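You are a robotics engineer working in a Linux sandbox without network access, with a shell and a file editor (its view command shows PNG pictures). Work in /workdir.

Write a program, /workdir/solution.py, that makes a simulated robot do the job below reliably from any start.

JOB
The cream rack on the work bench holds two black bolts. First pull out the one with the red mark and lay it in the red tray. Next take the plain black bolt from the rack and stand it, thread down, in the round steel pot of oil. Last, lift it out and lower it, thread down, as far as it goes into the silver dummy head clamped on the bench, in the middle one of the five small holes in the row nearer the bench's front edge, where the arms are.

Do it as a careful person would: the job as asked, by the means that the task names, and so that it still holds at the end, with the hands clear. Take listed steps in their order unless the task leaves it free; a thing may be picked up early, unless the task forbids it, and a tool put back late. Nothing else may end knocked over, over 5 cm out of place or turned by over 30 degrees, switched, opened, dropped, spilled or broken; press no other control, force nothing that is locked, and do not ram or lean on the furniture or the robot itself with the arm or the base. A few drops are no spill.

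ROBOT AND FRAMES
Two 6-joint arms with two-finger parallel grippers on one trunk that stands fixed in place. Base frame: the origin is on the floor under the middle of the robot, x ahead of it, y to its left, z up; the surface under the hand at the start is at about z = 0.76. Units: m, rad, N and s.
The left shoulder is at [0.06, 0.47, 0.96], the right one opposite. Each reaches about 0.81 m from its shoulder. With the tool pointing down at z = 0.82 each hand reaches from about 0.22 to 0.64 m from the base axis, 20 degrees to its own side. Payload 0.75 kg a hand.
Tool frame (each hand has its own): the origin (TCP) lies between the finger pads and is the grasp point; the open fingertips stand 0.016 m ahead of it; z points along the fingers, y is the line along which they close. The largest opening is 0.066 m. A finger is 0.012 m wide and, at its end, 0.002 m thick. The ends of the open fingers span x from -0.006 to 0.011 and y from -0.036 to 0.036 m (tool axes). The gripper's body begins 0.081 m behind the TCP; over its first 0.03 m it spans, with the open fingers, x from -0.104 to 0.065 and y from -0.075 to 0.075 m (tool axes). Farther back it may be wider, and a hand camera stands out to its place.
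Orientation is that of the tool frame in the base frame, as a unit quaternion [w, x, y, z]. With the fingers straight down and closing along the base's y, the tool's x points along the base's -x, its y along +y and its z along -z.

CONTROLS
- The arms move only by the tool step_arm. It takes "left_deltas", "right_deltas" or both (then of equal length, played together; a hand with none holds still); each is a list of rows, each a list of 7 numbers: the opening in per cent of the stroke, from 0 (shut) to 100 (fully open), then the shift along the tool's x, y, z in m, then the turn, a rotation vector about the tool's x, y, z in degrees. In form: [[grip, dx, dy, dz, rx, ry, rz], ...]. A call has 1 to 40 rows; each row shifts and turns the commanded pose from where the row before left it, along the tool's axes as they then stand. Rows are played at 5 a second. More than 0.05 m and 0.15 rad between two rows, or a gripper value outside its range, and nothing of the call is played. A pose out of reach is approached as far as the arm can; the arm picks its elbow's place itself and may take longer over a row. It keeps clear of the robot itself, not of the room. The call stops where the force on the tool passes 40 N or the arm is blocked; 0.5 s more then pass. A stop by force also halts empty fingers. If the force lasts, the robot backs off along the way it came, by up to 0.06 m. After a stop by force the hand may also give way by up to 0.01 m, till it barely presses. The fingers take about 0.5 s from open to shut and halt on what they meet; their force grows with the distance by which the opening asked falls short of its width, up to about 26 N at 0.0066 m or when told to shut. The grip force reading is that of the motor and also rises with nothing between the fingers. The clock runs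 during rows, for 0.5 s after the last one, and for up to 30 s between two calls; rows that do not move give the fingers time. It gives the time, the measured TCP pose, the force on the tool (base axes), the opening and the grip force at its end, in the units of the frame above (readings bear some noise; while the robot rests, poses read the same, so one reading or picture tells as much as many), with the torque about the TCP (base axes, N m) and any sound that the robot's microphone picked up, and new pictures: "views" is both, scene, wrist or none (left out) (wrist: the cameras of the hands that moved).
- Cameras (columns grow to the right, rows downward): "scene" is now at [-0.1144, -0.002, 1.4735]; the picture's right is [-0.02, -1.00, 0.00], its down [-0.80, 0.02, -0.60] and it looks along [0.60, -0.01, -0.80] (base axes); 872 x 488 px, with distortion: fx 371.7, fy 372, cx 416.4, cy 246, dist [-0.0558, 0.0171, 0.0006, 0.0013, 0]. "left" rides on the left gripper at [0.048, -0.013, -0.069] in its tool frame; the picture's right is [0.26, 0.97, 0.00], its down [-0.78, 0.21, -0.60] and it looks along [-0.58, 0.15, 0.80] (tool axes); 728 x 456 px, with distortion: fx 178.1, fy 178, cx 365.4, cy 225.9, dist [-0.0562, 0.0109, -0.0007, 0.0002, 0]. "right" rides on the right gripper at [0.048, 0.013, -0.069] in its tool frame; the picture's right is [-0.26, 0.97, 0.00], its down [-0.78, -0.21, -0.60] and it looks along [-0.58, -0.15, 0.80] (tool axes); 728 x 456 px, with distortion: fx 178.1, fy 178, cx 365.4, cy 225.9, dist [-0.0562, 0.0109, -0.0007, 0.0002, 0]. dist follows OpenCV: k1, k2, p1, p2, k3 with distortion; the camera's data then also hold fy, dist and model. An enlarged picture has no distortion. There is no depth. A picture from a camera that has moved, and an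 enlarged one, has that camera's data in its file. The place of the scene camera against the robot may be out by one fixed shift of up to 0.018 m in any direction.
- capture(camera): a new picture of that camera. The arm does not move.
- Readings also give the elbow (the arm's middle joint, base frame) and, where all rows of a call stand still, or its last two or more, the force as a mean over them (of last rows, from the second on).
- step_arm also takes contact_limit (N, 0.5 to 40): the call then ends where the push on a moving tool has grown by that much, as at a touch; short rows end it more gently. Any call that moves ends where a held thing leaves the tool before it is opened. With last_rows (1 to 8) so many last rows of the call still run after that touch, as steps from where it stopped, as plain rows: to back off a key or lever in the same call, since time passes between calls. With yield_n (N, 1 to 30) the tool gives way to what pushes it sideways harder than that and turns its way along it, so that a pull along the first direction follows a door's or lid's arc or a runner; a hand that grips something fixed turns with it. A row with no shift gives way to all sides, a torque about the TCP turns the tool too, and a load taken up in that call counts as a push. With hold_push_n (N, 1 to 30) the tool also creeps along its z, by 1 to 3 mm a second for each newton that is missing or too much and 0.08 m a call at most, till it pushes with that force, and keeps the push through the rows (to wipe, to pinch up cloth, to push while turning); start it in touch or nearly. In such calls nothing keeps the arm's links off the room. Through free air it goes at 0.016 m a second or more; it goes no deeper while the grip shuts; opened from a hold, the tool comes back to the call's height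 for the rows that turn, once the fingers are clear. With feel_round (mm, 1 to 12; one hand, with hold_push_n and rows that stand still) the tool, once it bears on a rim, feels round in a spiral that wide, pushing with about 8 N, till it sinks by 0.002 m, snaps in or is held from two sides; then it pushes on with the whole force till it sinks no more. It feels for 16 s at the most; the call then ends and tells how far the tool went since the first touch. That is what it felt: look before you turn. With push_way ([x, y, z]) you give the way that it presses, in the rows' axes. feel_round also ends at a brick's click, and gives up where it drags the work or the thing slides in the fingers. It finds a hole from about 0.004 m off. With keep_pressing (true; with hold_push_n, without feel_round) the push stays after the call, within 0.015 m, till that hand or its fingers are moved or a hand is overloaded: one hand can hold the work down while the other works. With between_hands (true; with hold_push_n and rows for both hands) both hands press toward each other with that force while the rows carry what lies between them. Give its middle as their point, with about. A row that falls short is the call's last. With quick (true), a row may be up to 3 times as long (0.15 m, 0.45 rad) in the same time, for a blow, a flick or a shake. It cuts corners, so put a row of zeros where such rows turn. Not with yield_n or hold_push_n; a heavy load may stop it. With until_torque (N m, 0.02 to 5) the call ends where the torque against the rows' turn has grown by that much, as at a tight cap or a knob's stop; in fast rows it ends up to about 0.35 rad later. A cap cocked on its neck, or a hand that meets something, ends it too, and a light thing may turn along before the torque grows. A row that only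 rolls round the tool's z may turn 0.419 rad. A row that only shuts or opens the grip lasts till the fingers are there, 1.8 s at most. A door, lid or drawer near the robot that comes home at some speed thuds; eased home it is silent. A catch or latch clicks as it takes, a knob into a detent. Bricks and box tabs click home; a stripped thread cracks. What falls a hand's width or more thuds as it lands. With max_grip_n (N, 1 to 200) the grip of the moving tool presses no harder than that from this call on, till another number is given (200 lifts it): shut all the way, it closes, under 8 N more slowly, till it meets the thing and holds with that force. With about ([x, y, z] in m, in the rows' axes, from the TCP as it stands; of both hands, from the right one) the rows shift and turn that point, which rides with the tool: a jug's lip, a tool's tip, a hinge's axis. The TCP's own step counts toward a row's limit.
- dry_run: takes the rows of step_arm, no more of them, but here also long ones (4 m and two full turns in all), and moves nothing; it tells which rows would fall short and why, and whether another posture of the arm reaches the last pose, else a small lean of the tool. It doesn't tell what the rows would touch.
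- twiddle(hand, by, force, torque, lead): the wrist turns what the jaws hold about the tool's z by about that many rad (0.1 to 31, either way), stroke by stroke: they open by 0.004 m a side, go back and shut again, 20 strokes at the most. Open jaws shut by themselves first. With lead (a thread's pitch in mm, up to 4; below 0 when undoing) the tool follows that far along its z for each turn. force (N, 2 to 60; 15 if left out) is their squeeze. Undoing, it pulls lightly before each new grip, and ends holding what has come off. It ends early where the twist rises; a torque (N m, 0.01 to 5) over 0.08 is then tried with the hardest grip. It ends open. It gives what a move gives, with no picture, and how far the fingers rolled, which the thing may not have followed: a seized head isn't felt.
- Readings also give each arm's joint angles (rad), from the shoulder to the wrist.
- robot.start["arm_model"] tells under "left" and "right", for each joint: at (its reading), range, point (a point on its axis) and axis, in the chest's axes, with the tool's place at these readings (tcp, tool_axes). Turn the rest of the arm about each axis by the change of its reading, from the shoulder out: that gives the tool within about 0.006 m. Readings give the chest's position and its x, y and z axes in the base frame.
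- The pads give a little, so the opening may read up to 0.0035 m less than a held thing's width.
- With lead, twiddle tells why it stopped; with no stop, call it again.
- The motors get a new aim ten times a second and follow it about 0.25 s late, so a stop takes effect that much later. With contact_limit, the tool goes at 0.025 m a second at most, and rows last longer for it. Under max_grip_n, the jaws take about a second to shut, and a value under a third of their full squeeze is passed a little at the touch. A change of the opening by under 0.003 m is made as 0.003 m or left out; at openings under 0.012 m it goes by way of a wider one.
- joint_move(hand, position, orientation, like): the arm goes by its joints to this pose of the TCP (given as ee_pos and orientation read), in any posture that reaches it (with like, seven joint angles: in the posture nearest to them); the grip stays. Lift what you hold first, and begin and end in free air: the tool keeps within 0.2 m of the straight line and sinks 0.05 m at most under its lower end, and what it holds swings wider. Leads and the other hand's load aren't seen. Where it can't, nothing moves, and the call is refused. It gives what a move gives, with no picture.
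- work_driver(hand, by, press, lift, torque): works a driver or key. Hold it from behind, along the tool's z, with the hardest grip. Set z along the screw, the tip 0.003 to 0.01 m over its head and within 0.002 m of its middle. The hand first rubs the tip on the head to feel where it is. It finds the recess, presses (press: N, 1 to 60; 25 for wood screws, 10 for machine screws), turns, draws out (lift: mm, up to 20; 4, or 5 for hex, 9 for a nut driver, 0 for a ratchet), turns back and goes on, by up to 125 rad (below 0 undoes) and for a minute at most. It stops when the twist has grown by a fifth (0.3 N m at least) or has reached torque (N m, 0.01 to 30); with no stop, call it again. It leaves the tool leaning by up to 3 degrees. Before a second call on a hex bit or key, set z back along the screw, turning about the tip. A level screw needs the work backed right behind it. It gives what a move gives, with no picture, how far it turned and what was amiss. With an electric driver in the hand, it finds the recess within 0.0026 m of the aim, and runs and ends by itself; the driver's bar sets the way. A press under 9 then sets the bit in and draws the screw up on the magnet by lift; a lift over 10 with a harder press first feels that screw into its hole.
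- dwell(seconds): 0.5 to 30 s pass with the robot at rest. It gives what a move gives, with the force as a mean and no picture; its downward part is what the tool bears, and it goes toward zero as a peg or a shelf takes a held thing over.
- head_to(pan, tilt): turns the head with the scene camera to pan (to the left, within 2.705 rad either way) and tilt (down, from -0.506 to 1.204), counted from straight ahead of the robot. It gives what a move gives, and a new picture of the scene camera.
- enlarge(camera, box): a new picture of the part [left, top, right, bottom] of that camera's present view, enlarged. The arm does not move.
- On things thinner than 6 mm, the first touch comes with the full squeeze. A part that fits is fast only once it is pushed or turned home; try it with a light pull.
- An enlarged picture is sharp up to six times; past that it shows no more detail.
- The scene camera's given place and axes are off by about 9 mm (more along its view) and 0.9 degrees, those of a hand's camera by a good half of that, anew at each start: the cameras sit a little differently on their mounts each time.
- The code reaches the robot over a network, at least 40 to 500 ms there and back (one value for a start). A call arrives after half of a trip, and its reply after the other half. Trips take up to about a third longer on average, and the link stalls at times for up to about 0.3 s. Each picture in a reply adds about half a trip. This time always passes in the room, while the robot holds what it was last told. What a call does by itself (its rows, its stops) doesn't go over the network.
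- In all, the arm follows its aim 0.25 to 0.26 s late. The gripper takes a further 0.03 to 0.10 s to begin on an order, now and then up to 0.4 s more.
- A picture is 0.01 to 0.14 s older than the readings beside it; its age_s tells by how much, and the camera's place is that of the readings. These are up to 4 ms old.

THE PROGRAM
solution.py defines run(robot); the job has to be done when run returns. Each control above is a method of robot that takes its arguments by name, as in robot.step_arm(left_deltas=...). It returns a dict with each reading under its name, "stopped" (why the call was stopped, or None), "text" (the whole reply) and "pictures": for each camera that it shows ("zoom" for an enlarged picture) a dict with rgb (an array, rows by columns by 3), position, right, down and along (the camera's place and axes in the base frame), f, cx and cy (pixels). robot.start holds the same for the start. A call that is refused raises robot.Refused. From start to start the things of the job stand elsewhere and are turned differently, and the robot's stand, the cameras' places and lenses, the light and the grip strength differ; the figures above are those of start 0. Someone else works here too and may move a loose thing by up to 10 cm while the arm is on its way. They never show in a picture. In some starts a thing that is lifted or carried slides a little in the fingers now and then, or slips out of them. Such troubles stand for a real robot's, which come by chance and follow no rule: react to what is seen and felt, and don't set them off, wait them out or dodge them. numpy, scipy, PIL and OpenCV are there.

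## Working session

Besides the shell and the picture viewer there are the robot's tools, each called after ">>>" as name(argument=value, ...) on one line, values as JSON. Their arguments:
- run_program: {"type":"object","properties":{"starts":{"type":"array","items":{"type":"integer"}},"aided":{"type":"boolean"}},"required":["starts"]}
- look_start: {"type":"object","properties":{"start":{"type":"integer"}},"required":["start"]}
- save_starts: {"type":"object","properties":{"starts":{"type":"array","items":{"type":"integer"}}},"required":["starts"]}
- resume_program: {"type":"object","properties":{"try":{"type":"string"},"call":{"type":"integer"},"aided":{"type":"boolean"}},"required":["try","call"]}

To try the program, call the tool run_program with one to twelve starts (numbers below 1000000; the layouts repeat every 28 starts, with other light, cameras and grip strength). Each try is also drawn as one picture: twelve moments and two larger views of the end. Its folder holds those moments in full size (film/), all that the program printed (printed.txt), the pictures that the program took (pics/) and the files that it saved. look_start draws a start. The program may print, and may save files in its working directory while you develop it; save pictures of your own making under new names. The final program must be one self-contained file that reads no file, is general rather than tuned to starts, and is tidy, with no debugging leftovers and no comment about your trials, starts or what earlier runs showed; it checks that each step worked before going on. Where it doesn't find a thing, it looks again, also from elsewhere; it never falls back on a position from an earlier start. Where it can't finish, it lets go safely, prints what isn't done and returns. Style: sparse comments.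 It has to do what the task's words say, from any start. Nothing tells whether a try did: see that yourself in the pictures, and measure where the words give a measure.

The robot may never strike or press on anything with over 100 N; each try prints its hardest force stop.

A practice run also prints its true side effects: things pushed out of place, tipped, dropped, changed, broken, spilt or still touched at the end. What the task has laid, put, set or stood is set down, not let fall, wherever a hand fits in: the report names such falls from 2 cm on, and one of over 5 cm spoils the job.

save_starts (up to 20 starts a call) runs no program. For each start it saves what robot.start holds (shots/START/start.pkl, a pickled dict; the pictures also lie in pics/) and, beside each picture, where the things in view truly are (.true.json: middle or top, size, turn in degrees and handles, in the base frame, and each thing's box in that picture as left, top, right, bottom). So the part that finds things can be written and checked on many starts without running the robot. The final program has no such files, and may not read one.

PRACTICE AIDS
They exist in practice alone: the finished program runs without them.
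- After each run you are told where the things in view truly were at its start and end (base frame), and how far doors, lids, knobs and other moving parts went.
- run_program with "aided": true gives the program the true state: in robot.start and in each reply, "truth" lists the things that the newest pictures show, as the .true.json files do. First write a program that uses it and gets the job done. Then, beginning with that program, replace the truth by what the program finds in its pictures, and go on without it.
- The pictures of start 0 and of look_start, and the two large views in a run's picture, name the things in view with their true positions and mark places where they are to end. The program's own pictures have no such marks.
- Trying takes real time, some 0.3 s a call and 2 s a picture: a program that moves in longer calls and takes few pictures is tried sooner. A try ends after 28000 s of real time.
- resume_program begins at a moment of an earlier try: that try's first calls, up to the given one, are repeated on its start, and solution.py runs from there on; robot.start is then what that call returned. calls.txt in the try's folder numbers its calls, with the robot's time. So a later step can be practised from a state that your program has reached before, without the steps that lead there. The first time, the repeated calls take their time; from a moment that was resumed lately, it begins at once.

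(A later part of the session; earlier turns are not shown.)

>>> run_program(starts=[2001,2038,2075,2112,2149,2186,2223,2260,2297,2334,2371,2408], aided=true)

```text
start 2001: the program ran to its end; ended at 440 s after 242 calls; force stops 0; side effects: none; picture: runs/049_start2001/film.png
truly, at the start (base frame, m): red-marked reject bolt middle [0.55, -0.212, 0.837], turned 48.0 degrees; reject tray top [0.286, 0.186, 0.764], turned 115.0 degrees; head bolt middle [0.5, -0.168, 0.837], turned -90.0 degrees; steel oil pot middle [0.298, -0.004, 0.79], turned -22.0 degrees; red parts tray middle [0.286, 0.186, 0.78], turned 115.0 degrees; dummy head on the bench middle [0.63, 0.133, 0.843], turned -90.0 degrees; probe tool zero button middle [0.518, 0.503, 1.016], slid to -0.0 (shut 0.0, open 0.004)
truly, at the end (base frame, m): red-marked reject bolt middle [0.29, 0.181, 0.771], turned -166.0 degrees; reject tray top [0.284, 0.184, 0.764], turned 115.0 degrees; head bolt middle [0.582, 0.145, 0.843], turned 30.0 degrees; steel oil pot middle [0.298, -0.004, 0.79], turned -21.0 degrees; probe tool zero button middle [0.518, 0.503, 1.016], slid to -0.0 (shut 0.0, open 0.004); probe tool slide switch middle [0.518, 0.547, 1.016], slid to 0.0 (shut 0.0, open 0.012); multi-probe tool middle [0.531, 0.635, 0.973], turned -90.0 degrees; green run-out button middle [0.515, -0.363, 0.836], slid to -0.0 (shut 0.0, open 0.004); fourth probe middle [0.52, 0.539, 0.845], slid to -0.0 (shut 0.0, open 0.014); black run-in button middle [0.515, -0.303, 0.836], slid to -0.0 (shut 0.0, open 0.004); third probe middle [0.52, 0.635, 0.845], slid to -0.0 (shut 0.0, open 0.014); red parts tray middle [0.284, 0.184, 0.78], turned 115.0 degrees
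truly, parts that move: probe tool zero button slides from 0 (shut) to 4 (open) mm: -0 at the start, -0 to -0 on the way, -0 at the end; green run-out button slides from 0 (shut) to 4 (open) mm: -0 at the start, -0 to -0 on the way, -0 at the end; black run-in button slides from 0 (shut) to 4 (open) mm: -0 at the start, -0 to -0 on the way, -0 at the end; probe tool slide switch slides from 0 (shut) to 12 (open) mm: 0 at the start, 0 to 0 on the way, 0 at the end; fourth probe slides from 0 (shut) to 14 (open) mm: -0 at the start, -0 to -0 on the way, -0 at the end; third probe slides from 0 (shut) to 14 (open) mm: -0 at the start, -0 to -0 on the way, -0 at the end; main switch turns from 0 (shut) to 90 (open) degrees: 90 at the start, 90 to 90 on the way, 90 at the end; red emergency stop button slides from 0 (shut) to 8 (open) mm: 0 at the start, 0 to 0 on the way, 0 at the end
Trouble: the plain bolt does not show where it was let go
Done

start 2038: the program ran to its end; ended at 412 s after 199 calls; force stops 0; side effects: none; picture: runs/049_start2038/film.png
truly, at the start (base frame, m): red-marked reject bolt middle [0.55, -0.312, 0.837], turned 48.0 degrees; reject tray top [0.33, 0.201, 0.764], turned 156.0 degrees; head bolt middle [0.5, -0.268, 0.837], turned -90.0 degrees; steel oil pot middle [0.394, -0.263, 0.79], turned -162.0 degrees; red parts tray middle [0.33, 0.201, 0.78], turned 156.0 degrees; dummy head on the bench middle [0.63, 0.033, 0.843], turned -90.0 degrees; fifth probe middle [0.52, 0.343, 0.845], slid to -0.0 (shut 0.0, open 0.014); probe tool zero button middle [0.518, 0.403, 1.016], slid to -0.0 (shut 0.0, open 0.004); black run-in button middle [0.515, -0.403, 0.836], slid to -0.0 (shut 0.0, open 0.004); probe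 tool slide switch middle [0.518, 0.447, 1.016], slid to 0.0 (shut 0.0, open 0.012); green run-out button middle [0.515, -0.463, 0.836], slid to -0.0 (shut 0.0, open 0.004)
truly, at the end (base frame, m): red-marked reject bolt middle [0.329, 0.208, 0.771], turned 68.0 degrees; reject tray top [0.33, 0.201, 0.764], turned 156.0 degrees; head bolt middle [0.582, 0.045, 0.843], turned -100.0 degrees; steel oil pot middle [0.394, -0.263, 0.79], turned -162.0 degrees; probe tool zero button middle [0.518, 0.403, 1.016], slid to -0.0 (shut 0.0, open 0.004); probe tool slide switch middle [0.518, 0.447, 1.016], slid to 0.0 (shut 0.0, open 0.012); multi-probe tool middle [0.531, 0.535, 0.973], turned -90.0 degrees; fourth probe middle [0.52, 0.439, 0.845], slid to -0.0 (shut 0.0, open 0.014); black run-in button middle [0.515, -0.403, 0.836], slid to -0.0 (shut 0.0, open 0.004); green run-out button middle [0.515, -0.463, 0.836], slid to -0.0 (shut 0.0, open 0.004); third probe middle [0.52, 0.535, 0.845], slid to -0.0 (shut 0.0, open 0.014); red parts tray middle [0.33, 0.201, 0.78], turned 156.0 degrees; second probe middle [0.52, 0.631, 0.845], slid to -0.0 (shut 0.0, open 0.014); main switch middle [0.655, -0.433, 0.844], turned to 90.0 degrees (shut 0.0, open 90.0)
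truly, parts that move: fifth probe slides from 0 (shut) to 14 (open) mm: -0 at the start, -0 to -0 on the way, -0 at the end; probe tool zero button slides from 0 (shut) to 4 (open) mm: -0 at the start, -0 to -0 on the way, -0 at the end; black run-in button slides from 0 (shut) to 4 (open) mm: -0 at the start, -0 to -0 on the way, -0 at the end; probe tool slide switch slides from 0 (shut) to 12 (open) mm: 0 at the start, 0 to 0 on the way, 0 at the end; green run-out button slides from 0 (shut) to 4 (open) mm: -0 at the start, -0 to -0 on the way, -0 at the end; main switch turns from 0 (shut) to 90 (open) degrees: 90 at the start, 90 to 90 on the way, 90 at the end; third probe slides from 0 (shut) to 14 (open) mm: -0 at the start, -0 to -0 on the way, -0 at the end; second probe slides from 0 (shut) to 14 (open) mm: -0 at the start, -0 to -0 on the way, -0 at the end
Done

start 2075: the program ran to its end; ended at 389 s after 205 calls; force stops 0; side effects: none; picture: runs/049_start2075/film.png
truly, at the start (base frame, m): red-marked reject bolt middle [0.55, -0.262, 0.837], turned 48.0 degrees; reject tray top [0.369, 0.197, 0.764], turned -67.0 degrees; head bolt middle [0.5, -0.218, 0.837], turned -90.0 degrees; steel oil pot middle [0.292, -0.131, 0.79], turned 41.0 degrees; red parts tray middle [0.369, 0.197, 0.78], turned -67.0 degrees; dummy head on the bench middle [0.63, 0.083, 0.843], turned -90.0 degrees; right seat foot middle [0.52, 0.441, 0.89], slid to -0.0 (shut 0.0, open 0.003); green run-out button middle [0.515, -0.412, 0.836], slid to -0.0 (shut 0.0, open 0.004)
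truly, at the end (base frame, m): red-marked reject bolt middle [0.372, 0.2, 0.771], turned 27.0 degrees; reject tray top [0.369, 0.197, 0.764], turned -67.0 degrees; head bolt middle [0.583, 0.094, 0.843], turned -30.0 degrees; steel oil pot middle [0.292, -0.131, 0.79], turned 41.0 degrees; probe tool zero button middle [0.518, 0.453, 1.016], slid to -0.0 (shut 0.0, open 0.004); probe tool slide switch middle [0.518, 0.497, 1.016], slid to 0.0 (shut 0.0, open 0.012); right seat foot middle [0.52, 0.441, 0.89], slid to -0.0 (shut 0.0, open 0.003); multi-probe tool middle [0.531, 0.585, 0.973], turned -90.0 degrees; green run-out button middle [0.515, -0.412, 0.836], slid to -0.0 (shut 0.0, open 0.004); fourth probe middle [0.52, 0.489, 0.845], slid to -0.0 (shut 0.0, open 0.014); black run-in button middle [0.515, -0.352, 0.836], slid to -0.0 (shut 0.0, open 0.004); third probe middle [0.52, 0.585, 0.845], slid to -0.0 (shut 0.0, open 0.014); red parts tray middle [0.369, 0.197, 0.78], turned -67.0 degrees; second probe middle [0.52, 0.681, 0.845], slid to -0.0 (shut 0.0, open 0.014); main switch middle [0.655, -0.382, 0.844], turned to 90.0 degrees (shut 0.0, open 90.0)
truly, parts that move: right seat foot slides from 0 (shut) to 3 (open) mm: -0 at the start, -0 to -0 on the way, -0 at the end; green run-out button slides from 0 (shut) to 4 (open) mm: -0 at the start, -0 to -0 on the way, -0 at the end; black run-in button slides from 0 (shut) to 4 (open) mm: -0 at the start, -0 to -0 on the way, -0 at the end; main switch turns from 0 (shut) to 90 (open) degrees: 90 at the start, 90 to 90 on the way, 90 at the end; fourth probe slides from 0 (shut) to 14 (open) mm: -0 at the start, -0 to -0 on the way, -0 at the end; third probe slides from 0 (shut) to 14 (open) mm: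 -0 at the start, -0 to -0 on the way, -0 at the end; second probe slides from 0 (shut) to 14 (open) mm: -0 at the start, -0 to -0 on the way, -0 at the end; probe tool zero button slides from 0 (shut) to 4 (open) mm: -0 at the start, -0 to -0 on the way, -0 at the end
Done

start 2112: the program ran to its end; ended at 431 s after 229 calls; force stops 0; side effects: none; picture: runs/049_start2112/film.png
truly, at the start (base frame, m): red-marked reject bolt middle [0.55, -0.312, 0.837], turned 48.0 degrees; reject tray top [0.377, 0.215, 0.764], turned -133.0 degrees; head bolt middle [0.5, -0.268, 0.837], turned -90.0 degrees; steel oil pot middle [0.306, -0.257, 0.79], turned -143.0 degrees; red parts tray middle [0.377, 0.215, 0.78], turned -133.0 degrees; dummy head on the bench middle [0.63, 0.033, 0.843], turned -90.0 degrees; fifth probe middle [0.52, 0.343, 0.845], slid to -0.0 (shut 0.0, open 0.014); probe tool zero button middle [0.518, 0.403, 1.016], slid to -0.0 (shut 0.0, open 0.004); right seat foot middle [0.52, 0.391, 0.89], slid to -0.0 (shut 0.0, open 0.003); black run-in button middle [0.515, -0.403, 0.836], slid to -0.0 (shut 0.0, open 0.004); probe tool slide switch middle [0.518, 0.447, 1.016], slid to 0.0 (shut 0.0, open 0.012)
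truly, at the end (base frame, m): red-marked reject bolt middle [0.374, 0.22, 0.771], turned -40.0 degrees; reject tray top [0.377, 0.215, 0.764], turned -133.0 degrees; head bolt middle [0.583, 0.045, 0.843], turned -106.0 degrees; steel oil pot middle [0.306, -0.257, 0.79], turned -143.0 degrees; dummy head on the bench front row third hole top [0.583, 0.045, 0.772], turned -90.0 degrees; probe tool zero button middle [0.518, 0.403, 1.016], slid to -0.0 (shut 0.0, open 0.004); probe tool slide switch middle [0.518, 0.447, 1.016], slid to 0.0 (shut 0.0, open 0.012); multi-probe tool middle [0.531, 0.535, 0.973], turned -90.0 degrees; black run-in button middle [0.515, -0.403, 0.836], slid to -0.0 (shut 0.0, open 0.004); fourth probe middle [0.52, 0.439, 0.845], slid to -0.0 (shut 0.0, open 0.014); green run-out button middle [0.515, -0.463, 0.836], slid to -0.0 (shut 0.0, open 0.004); third probe middle [0.52, 0.535, 0.845], slid to -0.0 (shut 0.0, open 0.014); red parts tray middle [0.377, 0.215, 0.78], turned -133.0 degrees; second probe middle [0.52, 0.631, 0.845], slid to -0.0 (shut 0.0, open 0.014); main switch middle [0.655, -0.433, 0.844], turned to 90.0 degrees (shut 0.0, open 90.0)
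truly, parts that move: fifth probe slides from 0 (shut) to 14 (open) mm: -0 at the start, -0 to -0 on the way, -0 at the end; probe tool zero button slides from 0 (shut) to 4 (open) mm: -0 at the start, -0 to -0 on the way, -0 at the end; right seat foot slides from 0 (shut) to 3 (open) mm: -0 at the start, -0 to -0 on the way, -0 at the end; black run-in button slides from 0 (shut) to 4 (open) mm: -0 at the start, -0 to -0 on the way, -0 at the end; probe tool slide switch slides from 0 (shut) to 12 (open) mm: 0 at the start, 0 to 0 on the way, 0 at the end; green run-out button slides from 0 (shut) to 4 (open) mm: -0 at the start, -0 to -0 on the way, -0 at the end; main switch turns from 0 (shut) to 90 (open) degrees: 90 at the start, 90 to 90 on the way, 90 at the end; fourth probe slides from 0 (shut) to 14 (open) mm: -0 at the start, -0 to -0 on the way, -0 at the end
Trouble: the plain bolt leans on a finger
Done

start 2149: the program ran to its end; ended at 359 s after 193 calls; force stops 0; side effects: none; picture: runs/049_start2149/film.png
truly, at the start (base frame, m): red-marked reject bolt middle [0.55, -0.312, 0.837], turned 48.0 degrees; reject tray top [0.388, 0.104, 0.764], turned -110.0 degrees; head bolt middle [0.5, -0.268, 0.837], turned -90.0 degrees; steel oil pot middle [0.325, -0.186, 0.79], turned 145.0 degrees; red parts tray middle [0.388, 0.104, 0.78], turned -110.0 degrees; black run-in button middle [0.515, -0.402, 0.836], slid to -0.0 (shut 0.0, open 0.004); green run-out button middle [0.515, -0.462, 0.836], slid to -0.0 (shut 0.0, open 0.004); dummy head on the bench middle [0.63, 0.033, 0.843], turned -90.0 degrees; bolt rack middle [0.6, -0.29, 0.79], turned -90.0 degrees; main switch middle [0.655, -0.432, 0.844],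 turned to 90.0 degrees (shut 0.0, open 90.0); right seat foot middle [0.52, 0.391, 0.89], slid to -0.0 (shut 0.0, open 0.003); probe tool slide switch middle [0.518, 0.447, 1.016], slid to 0.0 (shut 0.0, open 0.012); red emergency stop button middle [0.75, -0.432, 0.857], slid to 0.0 (shut 0.0, open 0.008)
truly, at the end (base frame, m): red-marked reject bolt middle [0.391, 0.108, 0.771], turned 177.0 degrees; reject tray top [0.388, 0.104, 0.764], turned -111.0 degrees; head bolt middle [0.582, 0.045, 0.843], turned -47.0 degrees; steel oil pot middle [0.325, -0.186, 0.79], turned 145.0 degrees; probe tool zero button middle [0.518, 0.403, 1.016], slid to -0.0 (shut 0.0, open 0.004); probe tool slide switch middle [0.518, 0.447, 1.016], slid to 0.0 (shut 0.0, open 0.012); multi-probe tool middle [0.531, 0.535, 0.973], turned -90.0 degrees; fourth probe middle [0.52, 0.439, 0.845], slid to -0.0 (shut 0.0, open 0.014); black run-in button middle [0.515, -0.402, 0.836], slid to -0.0 (shut 0.0, open 0.004); green run-out button middle [0.515, -0.462, 0.836], slid to -0.0 (shut 0.0, open 0.004); third probe middle [0.52, 0.535, 0.845], slid to -0.0 (shut 0.0, open 0.014); second probe middle [0.52, 0.631, 0.845], slid to -0.0 (shut 0.0, open 0.014); main switch middle [0.655, -0.432, 0.844], turned to 90.0 degrees (shut 0.0, open 90.0)
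truly, parts that move: black run-in button slides from 0 (shut) to 4 (open) mm: -0 at the start, -0 to -0 on the way, -0 at the end; green run-out button slides from 0 (shut) to 4 (open) mm: -0 at the start, -0 to -0 on the way, -0 at the end; main switch turns from 0 (shut) to 90 (open) degrees: 90 at the start, 90 to 90 on the way, 90 at the end; right seat foot slides from 0 (shut) to 3 (open) mm: -0 at the start, -0 to -0 on the way, -0 at the end; probe tool slide switch slides from 0 (shut) to 12 (open) mm: 0 at the start, 0 to 0 on the way, 0 at the end; red emergency stop button slides from 0 (shut) to 8 (open) mm: 0 at the start, 0 to 0 on the way, 0 at the end; fourth probe slides from 0 (shut) to 14 (open) mm: -0 at the start, -0 to -0 on the way, -0 at the end; third probe slides from 0 (shut) to 14 (open) mm: -0 at the start, -0 to -0 on the way, -0 at the end
Done

start 2186: the program ran to its end; ended at 380 s after 194 calls; force stops 0; side effects: none; picture: runs/049_start2186/film.png
truly, at the start (base frame, m): red-marked reject bolt middle [0.55, -0.262, 0.837], turned 48.0 degrees; reject tray top [0.375, 0.022, 0.764], turned 158.0 degrees; head bolt middle [0.5, -0.218, 0.837], turned -90.0 degrees; steel oil pot middle [0.343, -0.192, 0.79], turned 7.0 degrees; black run-in button middle [0.515, -0.353, 0.836], slid to -0.0 (shut 0.0, open 0.004); green run-out button middle [0.515, -0.413, 0.836], slid to -0.0 (shut 0.0, open 0.004); red parts tray middle [0.375, 0.022, 0.78], turned 158.0 degrees; main switch middle [0.655, -0.383, 0.844], turned to 90.0 degrees (shut 0.0, open 90.0); bolt rack middle [0.6, -0.24, 0.79], turned -90.0 degrees; red emergency stop button middle [0.75, -0.383, 0.857], slid to 0.0 (shut 0.0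, open 0.008); dummy head on the bench middle [0.63, 0.083, 0.843], turned -90.0 degrees
truly, at the end (base frame, m): red-marked reject bolt middle [0.377, 0.023, 0.771], turned -131.0 degrees; reject tray top [0.375, 0.022, 0.764], turned 158.0 degrees; head bolt middle [0.582, 0.096, 0.843], turned -59.0 degrees; steel oil pot middle [0.343, -0.192, 0.79], turned 7.0 degrees; probe tool zero button middle [0.518, 0.453, 1.016], slid to -0.0 (shut 0.0, open 0.004); probe tool slide switch middle [0.518, 0.497, 1.016], slid to 0.0 (shut 0.0, open 0.012); right seat foot middle [0.52, 0.441, 0.89], slid to -0.0 (shut 0.0, open 0.003); multi-probe tool middle [0.531, 0.585, 0.973], turned -90.0 degrees; green run-out button middle [0.515, -0.413, 0.836], slid to -0.0 (shut 0.0, open 0.004); fifth probe middle [0.52, 0.393, 0.845], slid to -0.0 (shut 0.0, open 0.014); black run-in button middle [0.515, -0.353, 0.836], slid to -0.0 (shut 0.0, open 0.004); fourth probe middle [0.52, 0.489, 0.845], slid to -0.0 (shut 0.0, open 0.014); third probe middle [0.52, 0.585, 0.845], slid to -0.0 (shut 0.0, open 0.014); second probe middle [0.52, 0.681, 0.845], slid to -0.0 (shut 0.0, open 0.014); main switch middle [0.655, -0.383, 0.844], turned to 90.0 degrees (shut 0.0, open 90.0)
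truly, parts that move: black run-in button slides from 0 (shut) to 4 (open) mm: -0 at the start, -0 to -0 on the way, -0 at the end; green run-out button slides from 0 (shut) to 4 (open) mm: -0 at the start, -0 to -0 on the way, -0 at the end; main switch turns from 0 (shut) to 90 (open) degrees: 90 at the start, 90 to 90 on the way, 90 at the end; red emergency stop button slides from 0 (shut) to 8 (open) mm: 0 at the start, 0 to 0 on the way, 0 at the end; probe tool slide switch slides from 0 (shut) to 12 (open) mm: 0 at the start, 0 to 0 on the way, 0 at the end; right seat foot slides from 0 (shut) to 3 (open) mm: -0 at the start, -0 to -0 on the way, -0 at the end; fourth probe slides from 0 (shut) to 14 (open) mm: -0 at the start, -0 to -0 on the way, -0 at the end; third probe slides from 0 (shut) to 14 (open) mm: -0 at the start, -0 to -0 on the way, -0 at the end
Done

start 2223: the program ran to its end; ended at 422 s after 193 calls; force stops 0; side effects: none; picture: runs/049_start2223/film.png
truly, at the start (base frame, m): red-marked reject bolt middle [0.55, -0.262, 0.837], turned 48.0 degrees; reject tray top [0.354, 0.09, 0.764], turned -68.0 degrees; head bolt middle [0.5, -0.218, 0.837], turned -90.0 degrees; steel oil pot middle [0.364, -0.1, 0.79], turned 158.0 degrees; red parts tray middle [0.354, 0.09, 0.78], turned -68.0 degrees; dummy head on the bench middle [0.63, 0.083, 0.843], turned -90.0 degrees; black run-in button middle [0.515, -0.353, 0.836], slid to -0.0 (shut 0.0, open 0.004); green run-out button middle [0.515, -0.413, 0.836], slid to -0.0 (shut 0.0, open 0.004); bolt rack middle [0.6, -0.24, 0.79], turned -90.0 degrees; probe tool zero button middle [0.518, 0.453, 1.016], slid to -0.0 (shut 0.0, open 0.004); right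 seat foot middle [0.52, 0.441, 0.89], slid to -0.0 (shut 0.0, open 0.003)
truly, at the end (base frame, m): red-marked reject bolt middle [0.368, 0.101, 0.771], turned -154.0 degrees; reject tray top [0.354, 0.09, 0.764], turned -68.0 degrees; head bolt middle [0.582, 0.096, 0.843], turned -46.0 degrees; steel oil pot middle [0.364, -0.1, 0.79], turned 158.0 degrees; probe tool zero button middle [0.518, 0.453, 1.016], slid to -0.0 (shut 0.0, open 0.004); probe tool slide switch middle [0.518, 0.497, 1.016], slid to 0.0 (shut 0.0, open 0.012); multi-probe tool middle [0.531, 0.585, 0.973], turned -90.0 degrees; green run-out button middle [0.515, -0.413, 0.836], slid to -0.0 (shut 0.0, open 0.004); fourth probe middle [0.52, 0.489, 0.845], slid to -0.0 (shut 0.0, open 0.014); black run-in button middle [0.515, -0.353, 0.836], slid to -0.0 (shut 0.0, open 0.004); third probe middle [0.52, 0.585, 0.845], slid to -0.0 (shut 0.0, open 0.014); second probe middle [0.52, 0.681, 0.845], slid to -0.0 (shut 0.0, open 0.014); main switch middle [0.655, -0.383, 0.844], turned to 90.0 degrees (shut 0.0, open 90.0)
truly, parts that move: black run-in button slides from 0 (shut) to 4 (open) mm: -0 at the start, -0 to -0 on the way, -0 at the end; green run-out button slides from 0 (shut) to 4 (open) mm: -0 at the start, -0 to -0 on the way, -0 at the end; probe tool zero button slides from 0 (shut) to 4 (open) mm: -0 at the start, -0 to -0 on the way, -0 at the end; right seat foot slides from 0 (shut) to 3 (open) mm: -0 at the start, -0 to -0 on the way, -0 at the end; main switch turns from 0 (shut) to 90 (open) degrees: 90 at the start, 90 to 90 on the way, 90 at the end; probe tool slide switch slides from 0 (shut) to 12 (open) mm: 0 at the start, 0 to 0 on the way, 0 at the end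; fourth probe slides from 0 (shut) to 14 (open) mm: -0 at the start, -0 to -0 on the way, -0 at the end; third probe slides from 0 (shut) to 14 (open) mm: -0 at the start, -0 to -0 on the way, -0 at the end
Done

start 2260: the program ran to its end; ended at 368 s after 181 calls; force stops 0; side effects: none; picture: runs/049_start2260/film.png
truly, at the start (base frame, m): red-marked reject bolt middle [0.55, -0.262, 0.837], turned 48.0 degrees; reject tray top [0.305, 0.054, 0.764], turned -65.0 degrees; head bolt middle [0.5, -0.218, 0.837], turned -90.0 degrees; steel oil pot middle [0.377, -0.156, 0.79], turned -46.0 degrees; red parts tray middle [0.305, 0.054, 0.78], turned -65.0 degrees; dummy head on the bench middle [0.63, 0.083, 0.843], turned -90.0 degrees; probe tool zero button middle [0.518, 0.453, 1.016], slid to -0.0 (shut 0.0, open 0.004); black run-in button middle [0.515, -0.352, 0.836], slid to -0.0 (shut 0.0, open 0.004); green run-out button middle [0.515, -0.412, 0.836], slid to -0.0 (shut 0.0, open 0.004); probe tool slide switch middle [0.518, 0.497, 1.016], slid to 0.0 (shut 0.0, open 0.012)
truly, at the end (base frame, m): red-marked reject bolt middle [0.301, 0.055, 0.771], turned 35.0 degrees; reject tray top [0.305, 0.054, 0.764], turned -64.0 degrees; head bolt middle [0.583, 0.095, 0.843], turned -60.0 degrees; steel oil pot middle [0.377, -0.156, 0.79], turned -46.0 degrees; probe tool zero button middle [0.518, 0.453, 1.016], slid to -0.0 (shut 0.0, open 0.004); probe tool slide switch middle [0.518, 0.497, 1.016], slid to 0.0 (shut 0.0, open 0.012); multi-probe tool middle [0.531, 0.585, 0.973], turned -90.0 degrees; fifth probe middle [0.52, 0.393, 0.845], slid to -0.0 (shut 0.0, open 0.014); green run-out button middle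 [0.515, -0.412, 0.836], slid to -0.0 (shut 0.0, open 0.004); fourth probe middle [0.52, 0.489, 0.845], slid to -0.0 (shut 0.0, open 0.014); black run-in button middle [0.515, -0.352, 0.836], slid to -0.0 (shut 0.0, open 0.004); third probe middle [0.52, 0.585, 0.845], slid to -0.0 (shut 0.0, open 0.014); second probe middle [0.52, 0.681, 0.845], slid to -0.0 (shut 0.0, open 0.014); main switch middle [0.655, -0.382, 0.844], turned to 90.0 degrees (shut 0.0, open 90.0)
truly, parts that move: probe tool zero button slides from 0 (shut) to 4 (open) mm: -0 at the start, -0 to -0 on the way, -0 at the end; black run-in button slides from 0 (shut) to 4 (open) mm: -0 at the start, -0 to -0 on the way, -0 at the end; green run-out button slides from 0 (shut) to 4 (open) mm: -0 at the start, -0 to -0 on the way, -0 at the end; probe tool slide switch slides from 0 (shut) to 12 (open) mm: 0 at the start, 0 to 0 on the way, 0 at the end; main switch turns from 0 (shut) to 90 (open) degrees: 90 at the start, 90 to 90 on the way, 90 at the end; fourth probe slides from 0 (shut) to 14 (open) mm: -0 at the start, -0 to -0 on the way, -0 at the end; third probe slides from 0 (shut) to 14 (open) mm: -0 at the start, -0 to -0 on the way, -0 at the end; second probe slides from 0 (shut) to 14 (open) mm: -0 at the start, -0 to -0 on the way, -0 at the end
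Done

start 2297: the program ran to its end; ended at 456 s after 242 calls; force stops 0; side effects: none; picture: runs/049_start2297/film.png
truly, at the start (base frame, m): red-marked reject bolt middle [0.55, -0.312, 0.837], turned 48.0 degrees; reject tray top [0.374, -0.024, 0.764], turned 118.0 degrees; head bolt middle [0.5, -0.268, 0.837], turned -90.0 degrees; steel oil pot middle [0.358, -0.262, 0.79], turned 61.0 degrees; red parts tray middle [0.374, -0.024, 0.78], turned 118.0 degrees; black run-in button middle [0.515, -0.402, 0.836], slid to -0.0 (shut 0.0, open 0.004); dummy head on the bench middle [0.63, 0.033, 0.843], turned -90.0 degrees; green run-out button middle [0.515, -0.462, 0.836], slid to -0.0 (shut 0.0, open 0.004); probe tool zero button middle [0.518, 0.403, 1.016], slid to -0.0 (shut 0.0, open 0.004)
truly, at the end (base frame, m): red-marked reject bolt middle [0.373, -0.023, 0.771], turned 20.0 degrees; reject tray top [0.374, -0.024, 0.764], turned 118.0 degrees; head bolt middle [0.582, 0.045, 0.843], turned -82.0 degrees; steel oil pot middle [0.358, -0.262, 0.79], turned 61.0 degrees; probe tool zero button middle [0.518, 0.403, 1.016], slid to -0.0 (shut 0.0, open 0.004); probe tool slide switch middle [0.518, 0.447, 1.016], slid to 0.0 (shut 0.0, open 0.012); multi-probe tool middle [0.531, 0.535, 0.973], turned -90.0 degrees; black run-in button middle [0.515, -0.402, 0.836], slid to -0.0 (shut 0.0, open 0.004); fourth probe middle [0.52, 0.439, 0.845], slid to -0.0 (shut 0.0, open 0.014); green run-out button middle [0.515, -0.462, 0.836], slid to -0.0 (shut 0.0, open 0.004); fifth probe middle [0.52, 0.343, 0.845], slid to -0.0 (shut 0.0, open 0.014); third probe middle [0.52, 0.535, 0.845], slid to -0.0 (shut 0.0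, open 0.014); second probe middle [0.52, 0.631, 0.845], slid to -0.0 (shut 0.0, open 0.014); main switch middle [0.655, -0.432, 0.844], turned to 90.0 degrees (shut 0.0, open 90.0)
truly, parts that move: black run-in button slides from 0 (shut) to 4 (open) mm: -0 at the start, -0 to -0 on the way, -0 at the end; green run-out button slides from 0 (shut) to 4 (open) mm: -0 at the start, -0 to -0 on the way, -0 at the end; probe tool zero button slides from 0 (shut) to 4 (open) mm: -0 at the start, -0 to -0 on the way, -0 at the end; main switch turns from 0 (shut) to 90 (open) degrees: 90 at the start, 90 to 90 on the way, 90 at the end; probe tool slide switch slides from 0 (shut) to 12 (open) mm: 0 at the start, 0 to 0 on the way, 0 at the end; right seat foot slides from 0 (shut) to 3 (open) mm: -0 at the start, -0 to -0 on the way, -0 at the end; fourth probe slides from 0 (shut) to 14 (open) mm: -0 at the start, -0 to -0 on the way, -0 at the end; third probe slides from 0 (shut) to 14 (open) mm: -0 at the start, -0 to -0 on the way, -0 at the end
Trouble: the plain bolt leans on a finger
Done

start 2334: the program ran to its end; ended at 599 s after 329 calls; force stops 0; side effects: none; picture: runs/049_start2334/film.png
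truly, at the start (base frame, m): red-marked reject bolt middle [0.55, -0.312, 0.837], turned 48.0 degrees; reject tray top [0.327, 0.067, 0.764], turned -105.0 degrees; head bolt middle [0.5, -0.268, 0.837], turned -90.0 degrees; steel oil pot middle [0.42, -0.184, 0.79], turned 8.0 degrees; red parts tray middle [0.327, 0.067, 0.78], turned -105.0 degrees; black run-in button middle [0.515, -0.403, 0.836], slid to -0.0 (shut 0.0, open 0.004); green run-out button middle [0.515, -0.463, 0.836], slid to -0.0 (shut 0.0, open 0.004); bolt rack middle [0.6, -0.29, 0.79], turned -90.0 degrees; dummy head on the bench middle [0.63, 0.033, 0.843], turned -90.0 degrees; probe tool zero button middle [0.518, 0.403, 1.016], slid to -0.0 (shut 0.0, open 0.004); main switch middle [0.655, -0.433, 0.844], turned to 90.0 degrees (shut 0.0, open 90.0)
truly, at the end (base frame, m): red-marked reject bolt middle [0.325, 0.069, 0.771], turned -168.0 degrees; reject tray top [0.327, 0.067, 0.764], turned -105.0 degrees; head bolt middle [0.583, 0.045, 0.843], turned -105.0 degrees; steel oil pot middle [0.42, -0.183, 0.79], turned 7.0 degrees; probe tool zero button middle [0.518, 0.403, 1.016], slid to -0.0 (shut 0.0, open 0.004); probe tool slide switch middle [0.518, 0.447, 1.016], slid to 0.0 (shut 0.0, open 0.012); multi-probe tool middle [0.531, 0.535, 0.973], turned -90.0 degrees; fourth probe middle [0.52, 0.439, 0.845], slid to -0.0 (shut 0.0, open 0.014); black run-in button middle [0.515, -0.403, 0.836], slid to -0.0 (shut 0.0, open 0.004); green run-out button middle [0.515, -0.463, 0.836], slid to -0.0 (shut 0.0, open 0.004); third probe middle [0.52, 0.535, 0.845], slid to -0.0 (shut 0.0, open 0.014); second probe middle [0.52, 0.631, 0.845], slid to -0.0 (shut 0.0,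 open 0.014); main switch middle [0.655, -0.433, 0.844], turned to 90.0 degrees (shut 0.0, open 90.0)
truly, parts that move: black run-in button slides from 0 (shut) to 4 (open) mm: -0 at the start, -0 to -0 on the way, -0 at the end; green run-out button slides from 0 (shut) to 4 (open) mm: -0 at the start, -0 to -0 on the way, -0 at the end; probe tool zero button slides from 0 (shut) to 4 (open) mm: -0 at the start, -0 to -0 on the way, -0 at the end; main switch turns from 0 (shut) to 90 (open) degrees: 90 at the start, 90 to 90 on the way, 90 at the end; probe tool slide switch slides from 0 (shut) to 12 (open) mm: 0 at the start, 0 to 0 on the way, 0 at the end; right seat foot slides from 0 (shut) to 3 (open) mm: -0 at the start, -0 to -0 on the way, -0 at the end; fourth probe slides from 0 (shut) to 14 (open) mm: -0 at the start, -0 to -0 on the way, -0 at the end; third probe slides from 0 (shut) to 14 (open) mm: -0 at the start, -0 to -0 on the way, -0 at the end
Trouble: the plain bolt leans on a finger
Trouble: the plain bolt leans on a finger
Trouble: the plain bolt leans on a finger
Trouble: the plain bolt leans on a finger
Trouble: the plain bolt is not where it was
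Done

start 2371: the program ran to its end; ended at 336 s after 183 calls; force stops 0; side effects: none; picture: runs/049_start2371/film.png
truly, at the start (base frame, m): red-marked reject bolt middle [0.55, -0.312, 0.837], turned 48.0 degrees; reject tray top [0.415, 0.12, 0.764], turned 106.0 degrees; head bolt middle [0.5, -0.268, 0.837], turned -90.0 degrees; steel oil pot middle [0.297, -0.182, 0.79], turned -23.0 degrees; red parts tray middle [0.415, 0.12, 0.78], turned 106.0 degrees; black run-in button middle [0.515, -0.402, 0.836], slid to -0.0 (shut 0.0, open 0.004); green run-out button middle [0.515, -0.462, 0.836], slid to -0.0 (shut 0.0, open 0.004); dummy head on the bench middle [0.63, 0.033, 0.843], turned -90.0 degrees; bolt rack middle [0.6, -0.29, 0.79], turned -90.0 degrees; main switch middle [0.655, -0.432, 0.844], turned to 90.0 degrees (shut 0.0, open 90.0); fifth probe middle [0.52, 0.343, 0.845], slid to -0.0 (shut 0.0, open 0.014); red emergency stop button middle [0.75, -0.432, 0.857], slid to 0.0 (shut 0.0, open 0.008); probe tool slide switch middle [0.518, 0.447, 1.016], slid to 0.0 (shut 0.0, open 0.012)
truly, at the end (base frame, m): red-marked reject bolt middle [0.424, 0.121, 0.771], turned -159.0 degrees; reject tray top [0.413, 0.117, 0.764], turned 105.0 degrees; head bolt middle [0.582, 0.045, 0.843], turned -29.0 degrees; steel oil pot middle [0.297, -0.182, 0.79], turned -23.0 degrees; probe tool zero button middle [0.518, 0.403, 1.016], slid to -0.0 (shut 0.0, open 0.004); probe tool slide switch middle [0.518, 0.447, 1.016], slid to 0.0 (shut 0.0, open 0.012); multi-probe tool middle [0.531, 0.535, 0.973], turned -90.0 degrees; right seat foot middle [0.52, 0.391, 0.89], slid to -0.0 (shut 0.0, open 0.003);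 fourth probe middle [0.52, 0.439, 0.845], slid to -0.0 (shut 0.0, open 0.014); black run-in button middle [0.515, -0.402, 0.836], slid to -0.0 (shut 0.0, open 0.004); green run-out button middle [0.515, -0.462, 0.836], slid to -0.0 (shut 0.0, open 0.004); third probe middle [0.52, 0.535, 0.845], slid to -0.0 (shut 0.0, open 0.014); second probe middle [0.52, 0.631, 0.845], slid to -0.0 (shut 0.0, open 0.014); main switch middle [0.655, -0.432, 0.844], turned to 90.0 degrees (shut 0.0, open 90.0)
truly, parts that move: black run-in button slides from 0 (shut) to 4 (open) mm: -0 at the start, -0 to -0 on the way, -0 at the end; green run-out button slides from 0 (shut) to 4 (open) mm: -0 at the start, -0 to -0 on the way, -0 at the end; main switch turns from 0 (shut) to 90 (open) degrees: 90 at the start, 90 to 90 on the way, 90 at the end; fifth probe slides from 0 (shut) to 14 (open) mm: -0 at the start, -0 to -0 on the way, -0 at the end; red emergency stop button slides from 0 (shut) to 8 (open) mm: 0 at the start, 0 to 0 on the way, 0 at the end; probe tool slide switch slides from 0 (shut) to 12 (open) mm: 0 at the start, 0 to 0 on the way, 0 at the end; fourth probe slides from 0 (shut) to 14 (open) mm: -0 at the start, -0 to -0 on the way, -0 at the end; third probe slides from 0 (shut) to 14 (open) mm: -0 at the start, -0 to -0 on the way, -0 at the end
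Done

start 2408: the program ran to its end; ended at 369 s after 186 calls; force stops 0; side effects: none; picture: runs/049_start2408/film.png
truly, at the start (base frame, m): red-marked reject bolt middle [0.55, -0.312, 0.837], turned 48.0 degrees; reject tray top [0.302, 0.04, 0.764], turned -42.0 degrees; head bolt middle [0.5, -0.268, 0.837], turned -90.0 degrees; steel oil pot middle [0.335, -0.163, 0.79], turned -160.0 degrees; red parts tray middle [0.302, 0.04, 0.78], turned -42.0 degrees; black run-in button middle [0.515, -0.403, 0.836], slid to -0.0 (shut 0.0, open 0.004); green run-out button middle [0.515, -0.463, 0.836], slid to -0.0 (shut 0.0, open 0.004); bolt rack middle [0.6, -0.29, 0.79], turned -90.0 degrees; dummy head on the bench middle [0.63, 0.033, 0.843], turned -90.0 degrees; probe tool zero button middle [0.518, 0.403, 1.016], slid to -0.0 (shut 0.0, open 0.004); main switch middle [0.655, -0.433, 0.844], turned to 90.0 degrees (shut 0.0, open 90.0)
truly, at the end (base frame, m): red-marked reject bolt middle [0.301, 0.042, 0.771], turned -125.0 degrees; reject tray top [0.302, 0.04, 0.764], turned -42.0 degrees; head bolt middle [0.583, 0.044, 0.843], turned -53.0 degrees; steel oil pot middle [0.335, -0.163, 0.79], turned -160.0 degrees; probe tool zero button middle [0.518, 0.403, 1.016], slid to -0.0 (shut 0.0, open 0.004); probe tool slide switch middle [0.518, 0.447, 1.016], slid to 0.0 (shut 0.0, open 0.012); multi-probe tool middle [0.531, 0.535, 0.973], turned -90.0 degrees; right seat foot middle [0.52, 0.391, 0.89], slid to -0.0 (shut 0.0, open 0.003); fourth probe middle [0.52, 0.439, 0.845], slid to -0.0 (shut 0.0, open 0.014); black run-in button middle [0.515, -0.403, 0.836], slid to -0.0 (shut 0.0, open 0.004); green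 run-out button middle [0.515, -0.463, 0.836], slid to -0.0 (shut 0.0, open 0.004); third probe middle [0.52, 0.535, 0.845], slid to -0.0 (shut 0.0, open 0.014); second probe middle [0.52, 0.631, 0.845], slid to -0.0 (shut 0.0, open 0.014); main switch middle [0.655, -0.433, 0.844], turned to 90.0 degrees (shut 0.0, open 90.0)
truly, parts that move: black run-in button slides from 0 (shut) to 4 (open) mm: -0 at the start, -0 to -0 on the way, -0 at the end; green run-out button slides from 0 (shut) to 4 (open) mm: -0 at the start, -0 to -0 on the way, -0 at the end; probe tool zero button slides from 0 (shut) to 4 (open) mm: -0 at the start, -0 to -0 on the way, -0 at the end; main switch turns from 0 (shut) to 90 (open) degrees: 90 at the start, 90 to 90 on the way, 90 at the end; probe tool slide switch slides from 0 (shut) to 12 (open) mm: 0 at the start, 0 to 0 on the way, 0 at the end; right seat foot slides from 0 (shut) to 3 (open) mm: -0 at the start, -0 to -0 on the way, -0 at the end; fourth probe slides from 0 (shut) to 14 (open) mm: -0 at the start, -0 to -0 on the way, -0 at the end; third probe slides from 0 (shut) to 14 (open) mm: -0 at the start, -0 to -0 on the way, -0 at the end
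Done
```

```bash
cd /workdir; for s in 2001 2112 2297 2334; do echo == $s; grep -B3 -A1 "grip [a-z]* 0.017" runs/049_start$s/log.txt | grep -v "^--\|ease" | cut -c1-200; done; echo; for f in runs/049_*/log.txt; do grep -A1 "grip [a-z]* 0.017" $f | grep measure | sed 's/.*tilt \([0-9.]*\) \[.*tilt \([0-9]*\)/\1:\2/' | tr '\n' ' '; echo -n '| '; done
```

```text
== 2001
#134 measure True [10.6 26. ] plain centre [302.6  -1.9 844.5] tilt 1.2 [1.2 0. ] grip h 85.7 slant 50.0 ahead 1.5 y 4.2 truth(#134) [298.  -5. 845.] tilt 2
#135    glide right [302.5  -1.5 849.1] miss [0.9 2.1 1.4] [ 0.3  0.3 -0.4] tip miss [0.5 2.5 1.4] F [2. 0. 8.] 
#136   grip right 0.017 -> 0.0171
#140 measure True [ 5.9 18. ] plain centre [305.9 -21.7 835. ] tilt 1.6 [0.3 1.6] truth(#140) [284.  12. 813.] tilt 49
#184 measure True [12.1 31. ] plain centre [300.9  -1.3 846.8] tilt 0.3 [-0.2 -0.2] grip h 108.7 slant 34.8 ahead 3.6 y -0.2 truth(#184) [297.  -4. 847.] tilt 0
#185    glide left [305.    2.5 871.9] miss [ 0.1 -0.2  1.2] [0.  0.4 0.2] tip miss [-0.6 -0.2  1.2] F [-12.  11.   6.] 
#186   grip left 0.017 -> 0.0168
#190 measure True [18.5 38. ] plain centre [300.2  -1.6 834.7] tilt 1.4 [ 1.4 -0.4] truth(#190) [297.  -4. 835.] tilt 0
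== 2112
#141 measure True [13.9 28. ] plain centre [ 302.4 -261.1  847.6] tilt 0.4 [0.2 0.4] grip h 97.1 slant 34.5 ahead 2.3 y 0.4 truth(#141) [ 304. -259.  849.] tilt 0
#142    glide right [ 302.6 -263.5  860.8] miss [1.2 0.9 1.7] [-0.  -0.2 -0.2] tip miss [1.5 0.9 1.7] F [1. 2. 9.] 
#143   grip right 0.017 -> 0.0168
#147 measure True [11.1 24. ] plain centre [ 304.2 -260.6  835.1] tilt 2.6 [-0.8  2.5] truth(#147) [ 306. -259.  835.] tilt 0
#172 measure True [21.3 39. ] plain centre [ 302.2 -261.   848.3] tilt 0.7 [0.6 0.3] grip h 126.9 slant 24.8 ahead 13.1 y 0.3 truth(#172) [ 304. -258.  851.] tilt 0
#173    glide right [ 296.1 -273.5  888.7] miss [-1.8  1.3 -0.2] [0.3 0.4 0.4] tip miss [-2.7  2.1 -0.2] F [1. 2. 5.] 
#174   grip right 0.017 -> 0.0168
#178 measure True [15.7 31. ] plain centre [ 300.6 -260.   835.3] tilt 0.2 [-0.1  0.2] truth(#178) [ 303. -257.  835.] tilt 0
== 2297
#123 measure True [13.9 29. ] plain centre [ 352.  -267.9  846.7] tilt 1.2 [0.6 1. ] grip h 97.6 slant 34.1 ahead 1.3 y 1.1 truth(#123) [ 355. -264.  848.] tilt 0
#124    glide right [ 353.9 -270.4  860.3] miss [1.2 0.1 0.7] [ 0.5 -0.3 -0.2] tip miss [1.7 0.9 0.7] F [1. 2. 8.] 
#125   grip right 0.017 -> 0.0174
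#129 measure True [11.6 24. ] plain centre [ 355.  -267.9  835.2] tilt 4.6 [-3.9  2.4] truth(#129) [ 357. -264.  835.] tilt 0
#164 measure True [20.8 39. ] plain centre [ 351.6 -265.   844. ] tilt 0.5 [ 0.1 -0.4] grip h 129.0 slant 23.2 ahead 17.1 y 0.7 truth(#164) [ 353. -263.  848.] tilt 0
#165    glide right [ 344.7 -280.7  891.9] miss [0.7 0.5 0.9] [-0.1 -0.1 -0.1] tip miss [0.9 0.3 0.8] F [2. 0. 8.] 
#166   grip right 0.017 -> 0.0168
#170 measure True [16.  36.8] plain centre [ 353.3 -265.   835.1] tilt 0.2 [-0.2  0.1] truth(#170) [ 355. -263.  835.] tilt 0
== 2334
#123 measure True [14.3 31. ] plain centre [ 415.1 -184.8  846.5] tilt 0.0 [-0. -0.] grip h 97.8 slant 35.4 ahead 1.2 y -1.1 truth(#123) [ 419. -186.  848.] tilt 0
#124    glide right [ 415.2 -187.3  860.4] miss [ 0.2 -0.3  0.7] [-0.   0.1 -0. ] tip miss [-0.  -0.4  0.7] F [0. 2. 6.] 
#125   grip right 0.017 -> 0.0168
#129 measure True [11.9 23. ] plain centre [ 415.2 -185.6  834.7] tilt 2.7 [-2.7  0.4] truth(#129) [ 420. -187.  835.] tilt 0
#146 measure True [16.1 29. ] plain centre [ 414.8 -185.2  846. ] tilt 0.5 [-0.2  0.5] grip h 97.2 slant 35.3 ahead 2.0 y -0.8 truth(#146) [ 418. -187.  848.] tilt 1
#147    glide right [ 414.6 -187.6  859.1] miss [-0.3  0.2 -0.1] [-0.1  0.1 -0.1] tip miss [-0.5  0.1 -0.1] F [1. 2. 4.] 
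#148   grip right 0.017 -> 0.0168
#152 measure True [11.4 22. ] plain centre [ 414.7 -184.8  834.7] tilt 2.7 [-2.6  0.8] truth(#152) [ 419. -186.  835.] tilt 0
#170 measure True [16.4 30. ] plain centre [ 413.4 -186.6  846. ] tilt 1.0 [-0.9  0.5] grip h 95.7 slant 35.4 ahead 2.4 y -1.6 truth(#170) [ 418. -188.  848.] tilt 0
#171    glide right [ 413.6 -189.8  857.8] miss [-0.5 -0.2  0.1] [-0.2  0.1  0. ] tip miss [-0.7 -0.5  0.1] F [-11.  -5.   6.] 
#172   grip right 0.017 -> 0.0168
#176 measure True [10.9 21. ] plain centre [ 412.4 -186.6  834.8] tilt 2.7 [-2.7  0.3] truth(#176) [ 417. -188.  835.] tilt 0
#195 measure True [15.5 29. ] plain centre [ 413.6 -187.   847.3] tilt 0.7 [-0.4 -0.7] grip h 96.6 slant 36.4 ahead 0.6 y -0.0 truth(#195) [ 417. -188.  848.] tilt 0
#196    glide right [ 414.8 -187.3  859.5] miss [ 0.6 -0.   1. ] [ 0.3 -0.1 -0.3] tip miss [0.7 0.5 1. ] F [-10.  -7.   5.] 
#197   grip right 0.017 -> 0.0168
#201 measure True [ 8.9 22. ] plain centre [ 417.3 -190.5  836. ] tilt 4.0 [-4.  -0.2] truth(#201) [ 422. -192.  835.] tilt 4
#218 measure True [16.5 27. ] plain centre [ 415.2 -184.9  846.5] tilt 0.7 [-0.3  0.6] grip h 95.9 slant 37.8 ahead -3.8 y 0.2 truth(#218) [ 419. -187.  847.] tilt 0
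#219    glide right [ 415.9 -181.6  859. ] miss [ 1.7 -0.6  1.1] [ 0.1 -0.3 -0.3] tip miss [ 2.1 -0.5  1.1] F [3. 2. 5.] 
#220   grip right 0.017 -> 0.0171
#224 measure False [ 5.6 21. ] plain centre [ 417.6 -186.2  835. ] tilt 0.0 [0. 0.] truth(#224) [ 409. -153.  823.] tilt 69

1.6:49 1.4:0 | 0.5:0 | 0.5:0 | 2.6:0 0.2:0 | 0.5:0 | 0.6:0 | 0.2:0 | 0.6:0 | 4.6:0 0.2:0 | 2.7:0 2.7:0 2.7:0 4.0:4 0.0:69 | 0.9:0 | 0.8:0 | 
```

```bash
cd /workdir; sed -n '/^#147/,/^#172/p' runs/049_start2112/log.txt | grep -v "found\|red-mark" | cut -c1-200;  sed -n '/^#129/,/^#164/p' runs/049_start2297/log.txt | grep  "measure\|seize" | grep -v red-mark | cut -c1-200
```

```text
#147 measure True [11.1 24. ] plain centre [ 304.2 -260.6  835.1] tilt 2.6 [-0.8  2.5] truth(#147) [ 306. -259.  835.] tilt 0
#148   grip right 0 -> 0.0088
TROUBLE the plain bolt leans on a finger
#149    glide right [ 301.8 -262.2  943.3] miss [-1.2 -0.4 -1.7] [-0.2  0.2 -0. ] tip miss [-1.5 -0.9 -1.7] F [  0.  -0. -11.] 
#154 == stand_in_pot t 306.3
#156   travel right [ 14. -17. 150. -94. -46.  58.] [ 303. -267.  951.]
#159 measure True [24.2 39. ] plain centre [ 305.6 -260.6  894.7] tilt 7.6 [2.2 7.3] grip h 126.0 slant 24.7 ahead 13.0 y 0.1 truth(#159) [ 308. -258.  896.] tilt 7
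#162   travel right [  9. -20. 152. -91. -54.  55.] [ 298. -275.  980.]
#165 measure True [24.4 38. ] plain centre [ 302.7 -261.3  922.4] tilt 0.4 [-0.3 -0.2] grip h 128.3 slant 25.2 ahead 12.5 y -0.0 truth(#165) [ 305. -258.  926.] tilt 0
#167    glide right [ 298.1 -274.6  917.9] miss [-0.2 -0.3  0.6] [-0.2 -0.1  0.1] tip miss [ 0.  -0.7  0.5] F [2. 1. 6.] 
#168    ease right [ 299.5 -274.2  904.2] miss [ 1.1  0.1 -0.1] [ 0.  -0.2 -0.2] tip miss [ 1.7  0.2 -0.1] F [ 4. -0.  6.] 
#169    ease right [ 298.2 -274.3  904.5] miss [-0.2  0.   0.2] [-0.   0.1 -0.3] tip miss [-0.5 -0.1  0.1] F [ 2. -0.  7.] 
#172 measure True [21.3 39. ] plain centre [ 302.2 -261.   848.3] tilt 0.7 [0.6 0.3] grip h 126.9 slant 24.8 ahead 13.1 y 0.3 truth(#172) [ 304. -258.  851.] tilt 0
#129 measure True [11.6 24. ] plain centre [ 355.  -267.9  835.2] tilt 4.6 [-3.9  2.4] truth(#129) [ 357. -264.  835.] tilt 0
#145 measure True [25.4 41. ] plain centre [ 354.7 -259.6  888.5] tilt 8.5 [4.1 7.4] grip h 128.9 slant 25.3 ahead 16.0 y 0.2 truth(#145) [ 356. -257.  893.] tilt 8
#151 measure True [26.2 41. ] plain centre [ 351.5 -264.7  924.7] tilt 0.2 [-0.2 -0. ] grip h 129.9 slant 25.4 ahead 15.6 y 0.3 truth(#151) [ 353. -262.  930.] tilt 0
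#160 measure True [22.5 41. ] plain centre [ 350.3 -265.1  847.6] tilt 2.7 [1.2 2.4] grip h 129.0 slant 22.8 ahead 17.9 y 0.6 truth(#160) [ 352. -263.  852.] tilt 2
#164 measure True [20.8 39. ] plain centre [ 351.6 -265.   844. ] tilt 0.5 [ 0.1 -0.4] grip h 129.0 slant 23.2 ahead 17.1 y 0.7 truth(#164) [ 353. -263.  848.] tilt 0
```

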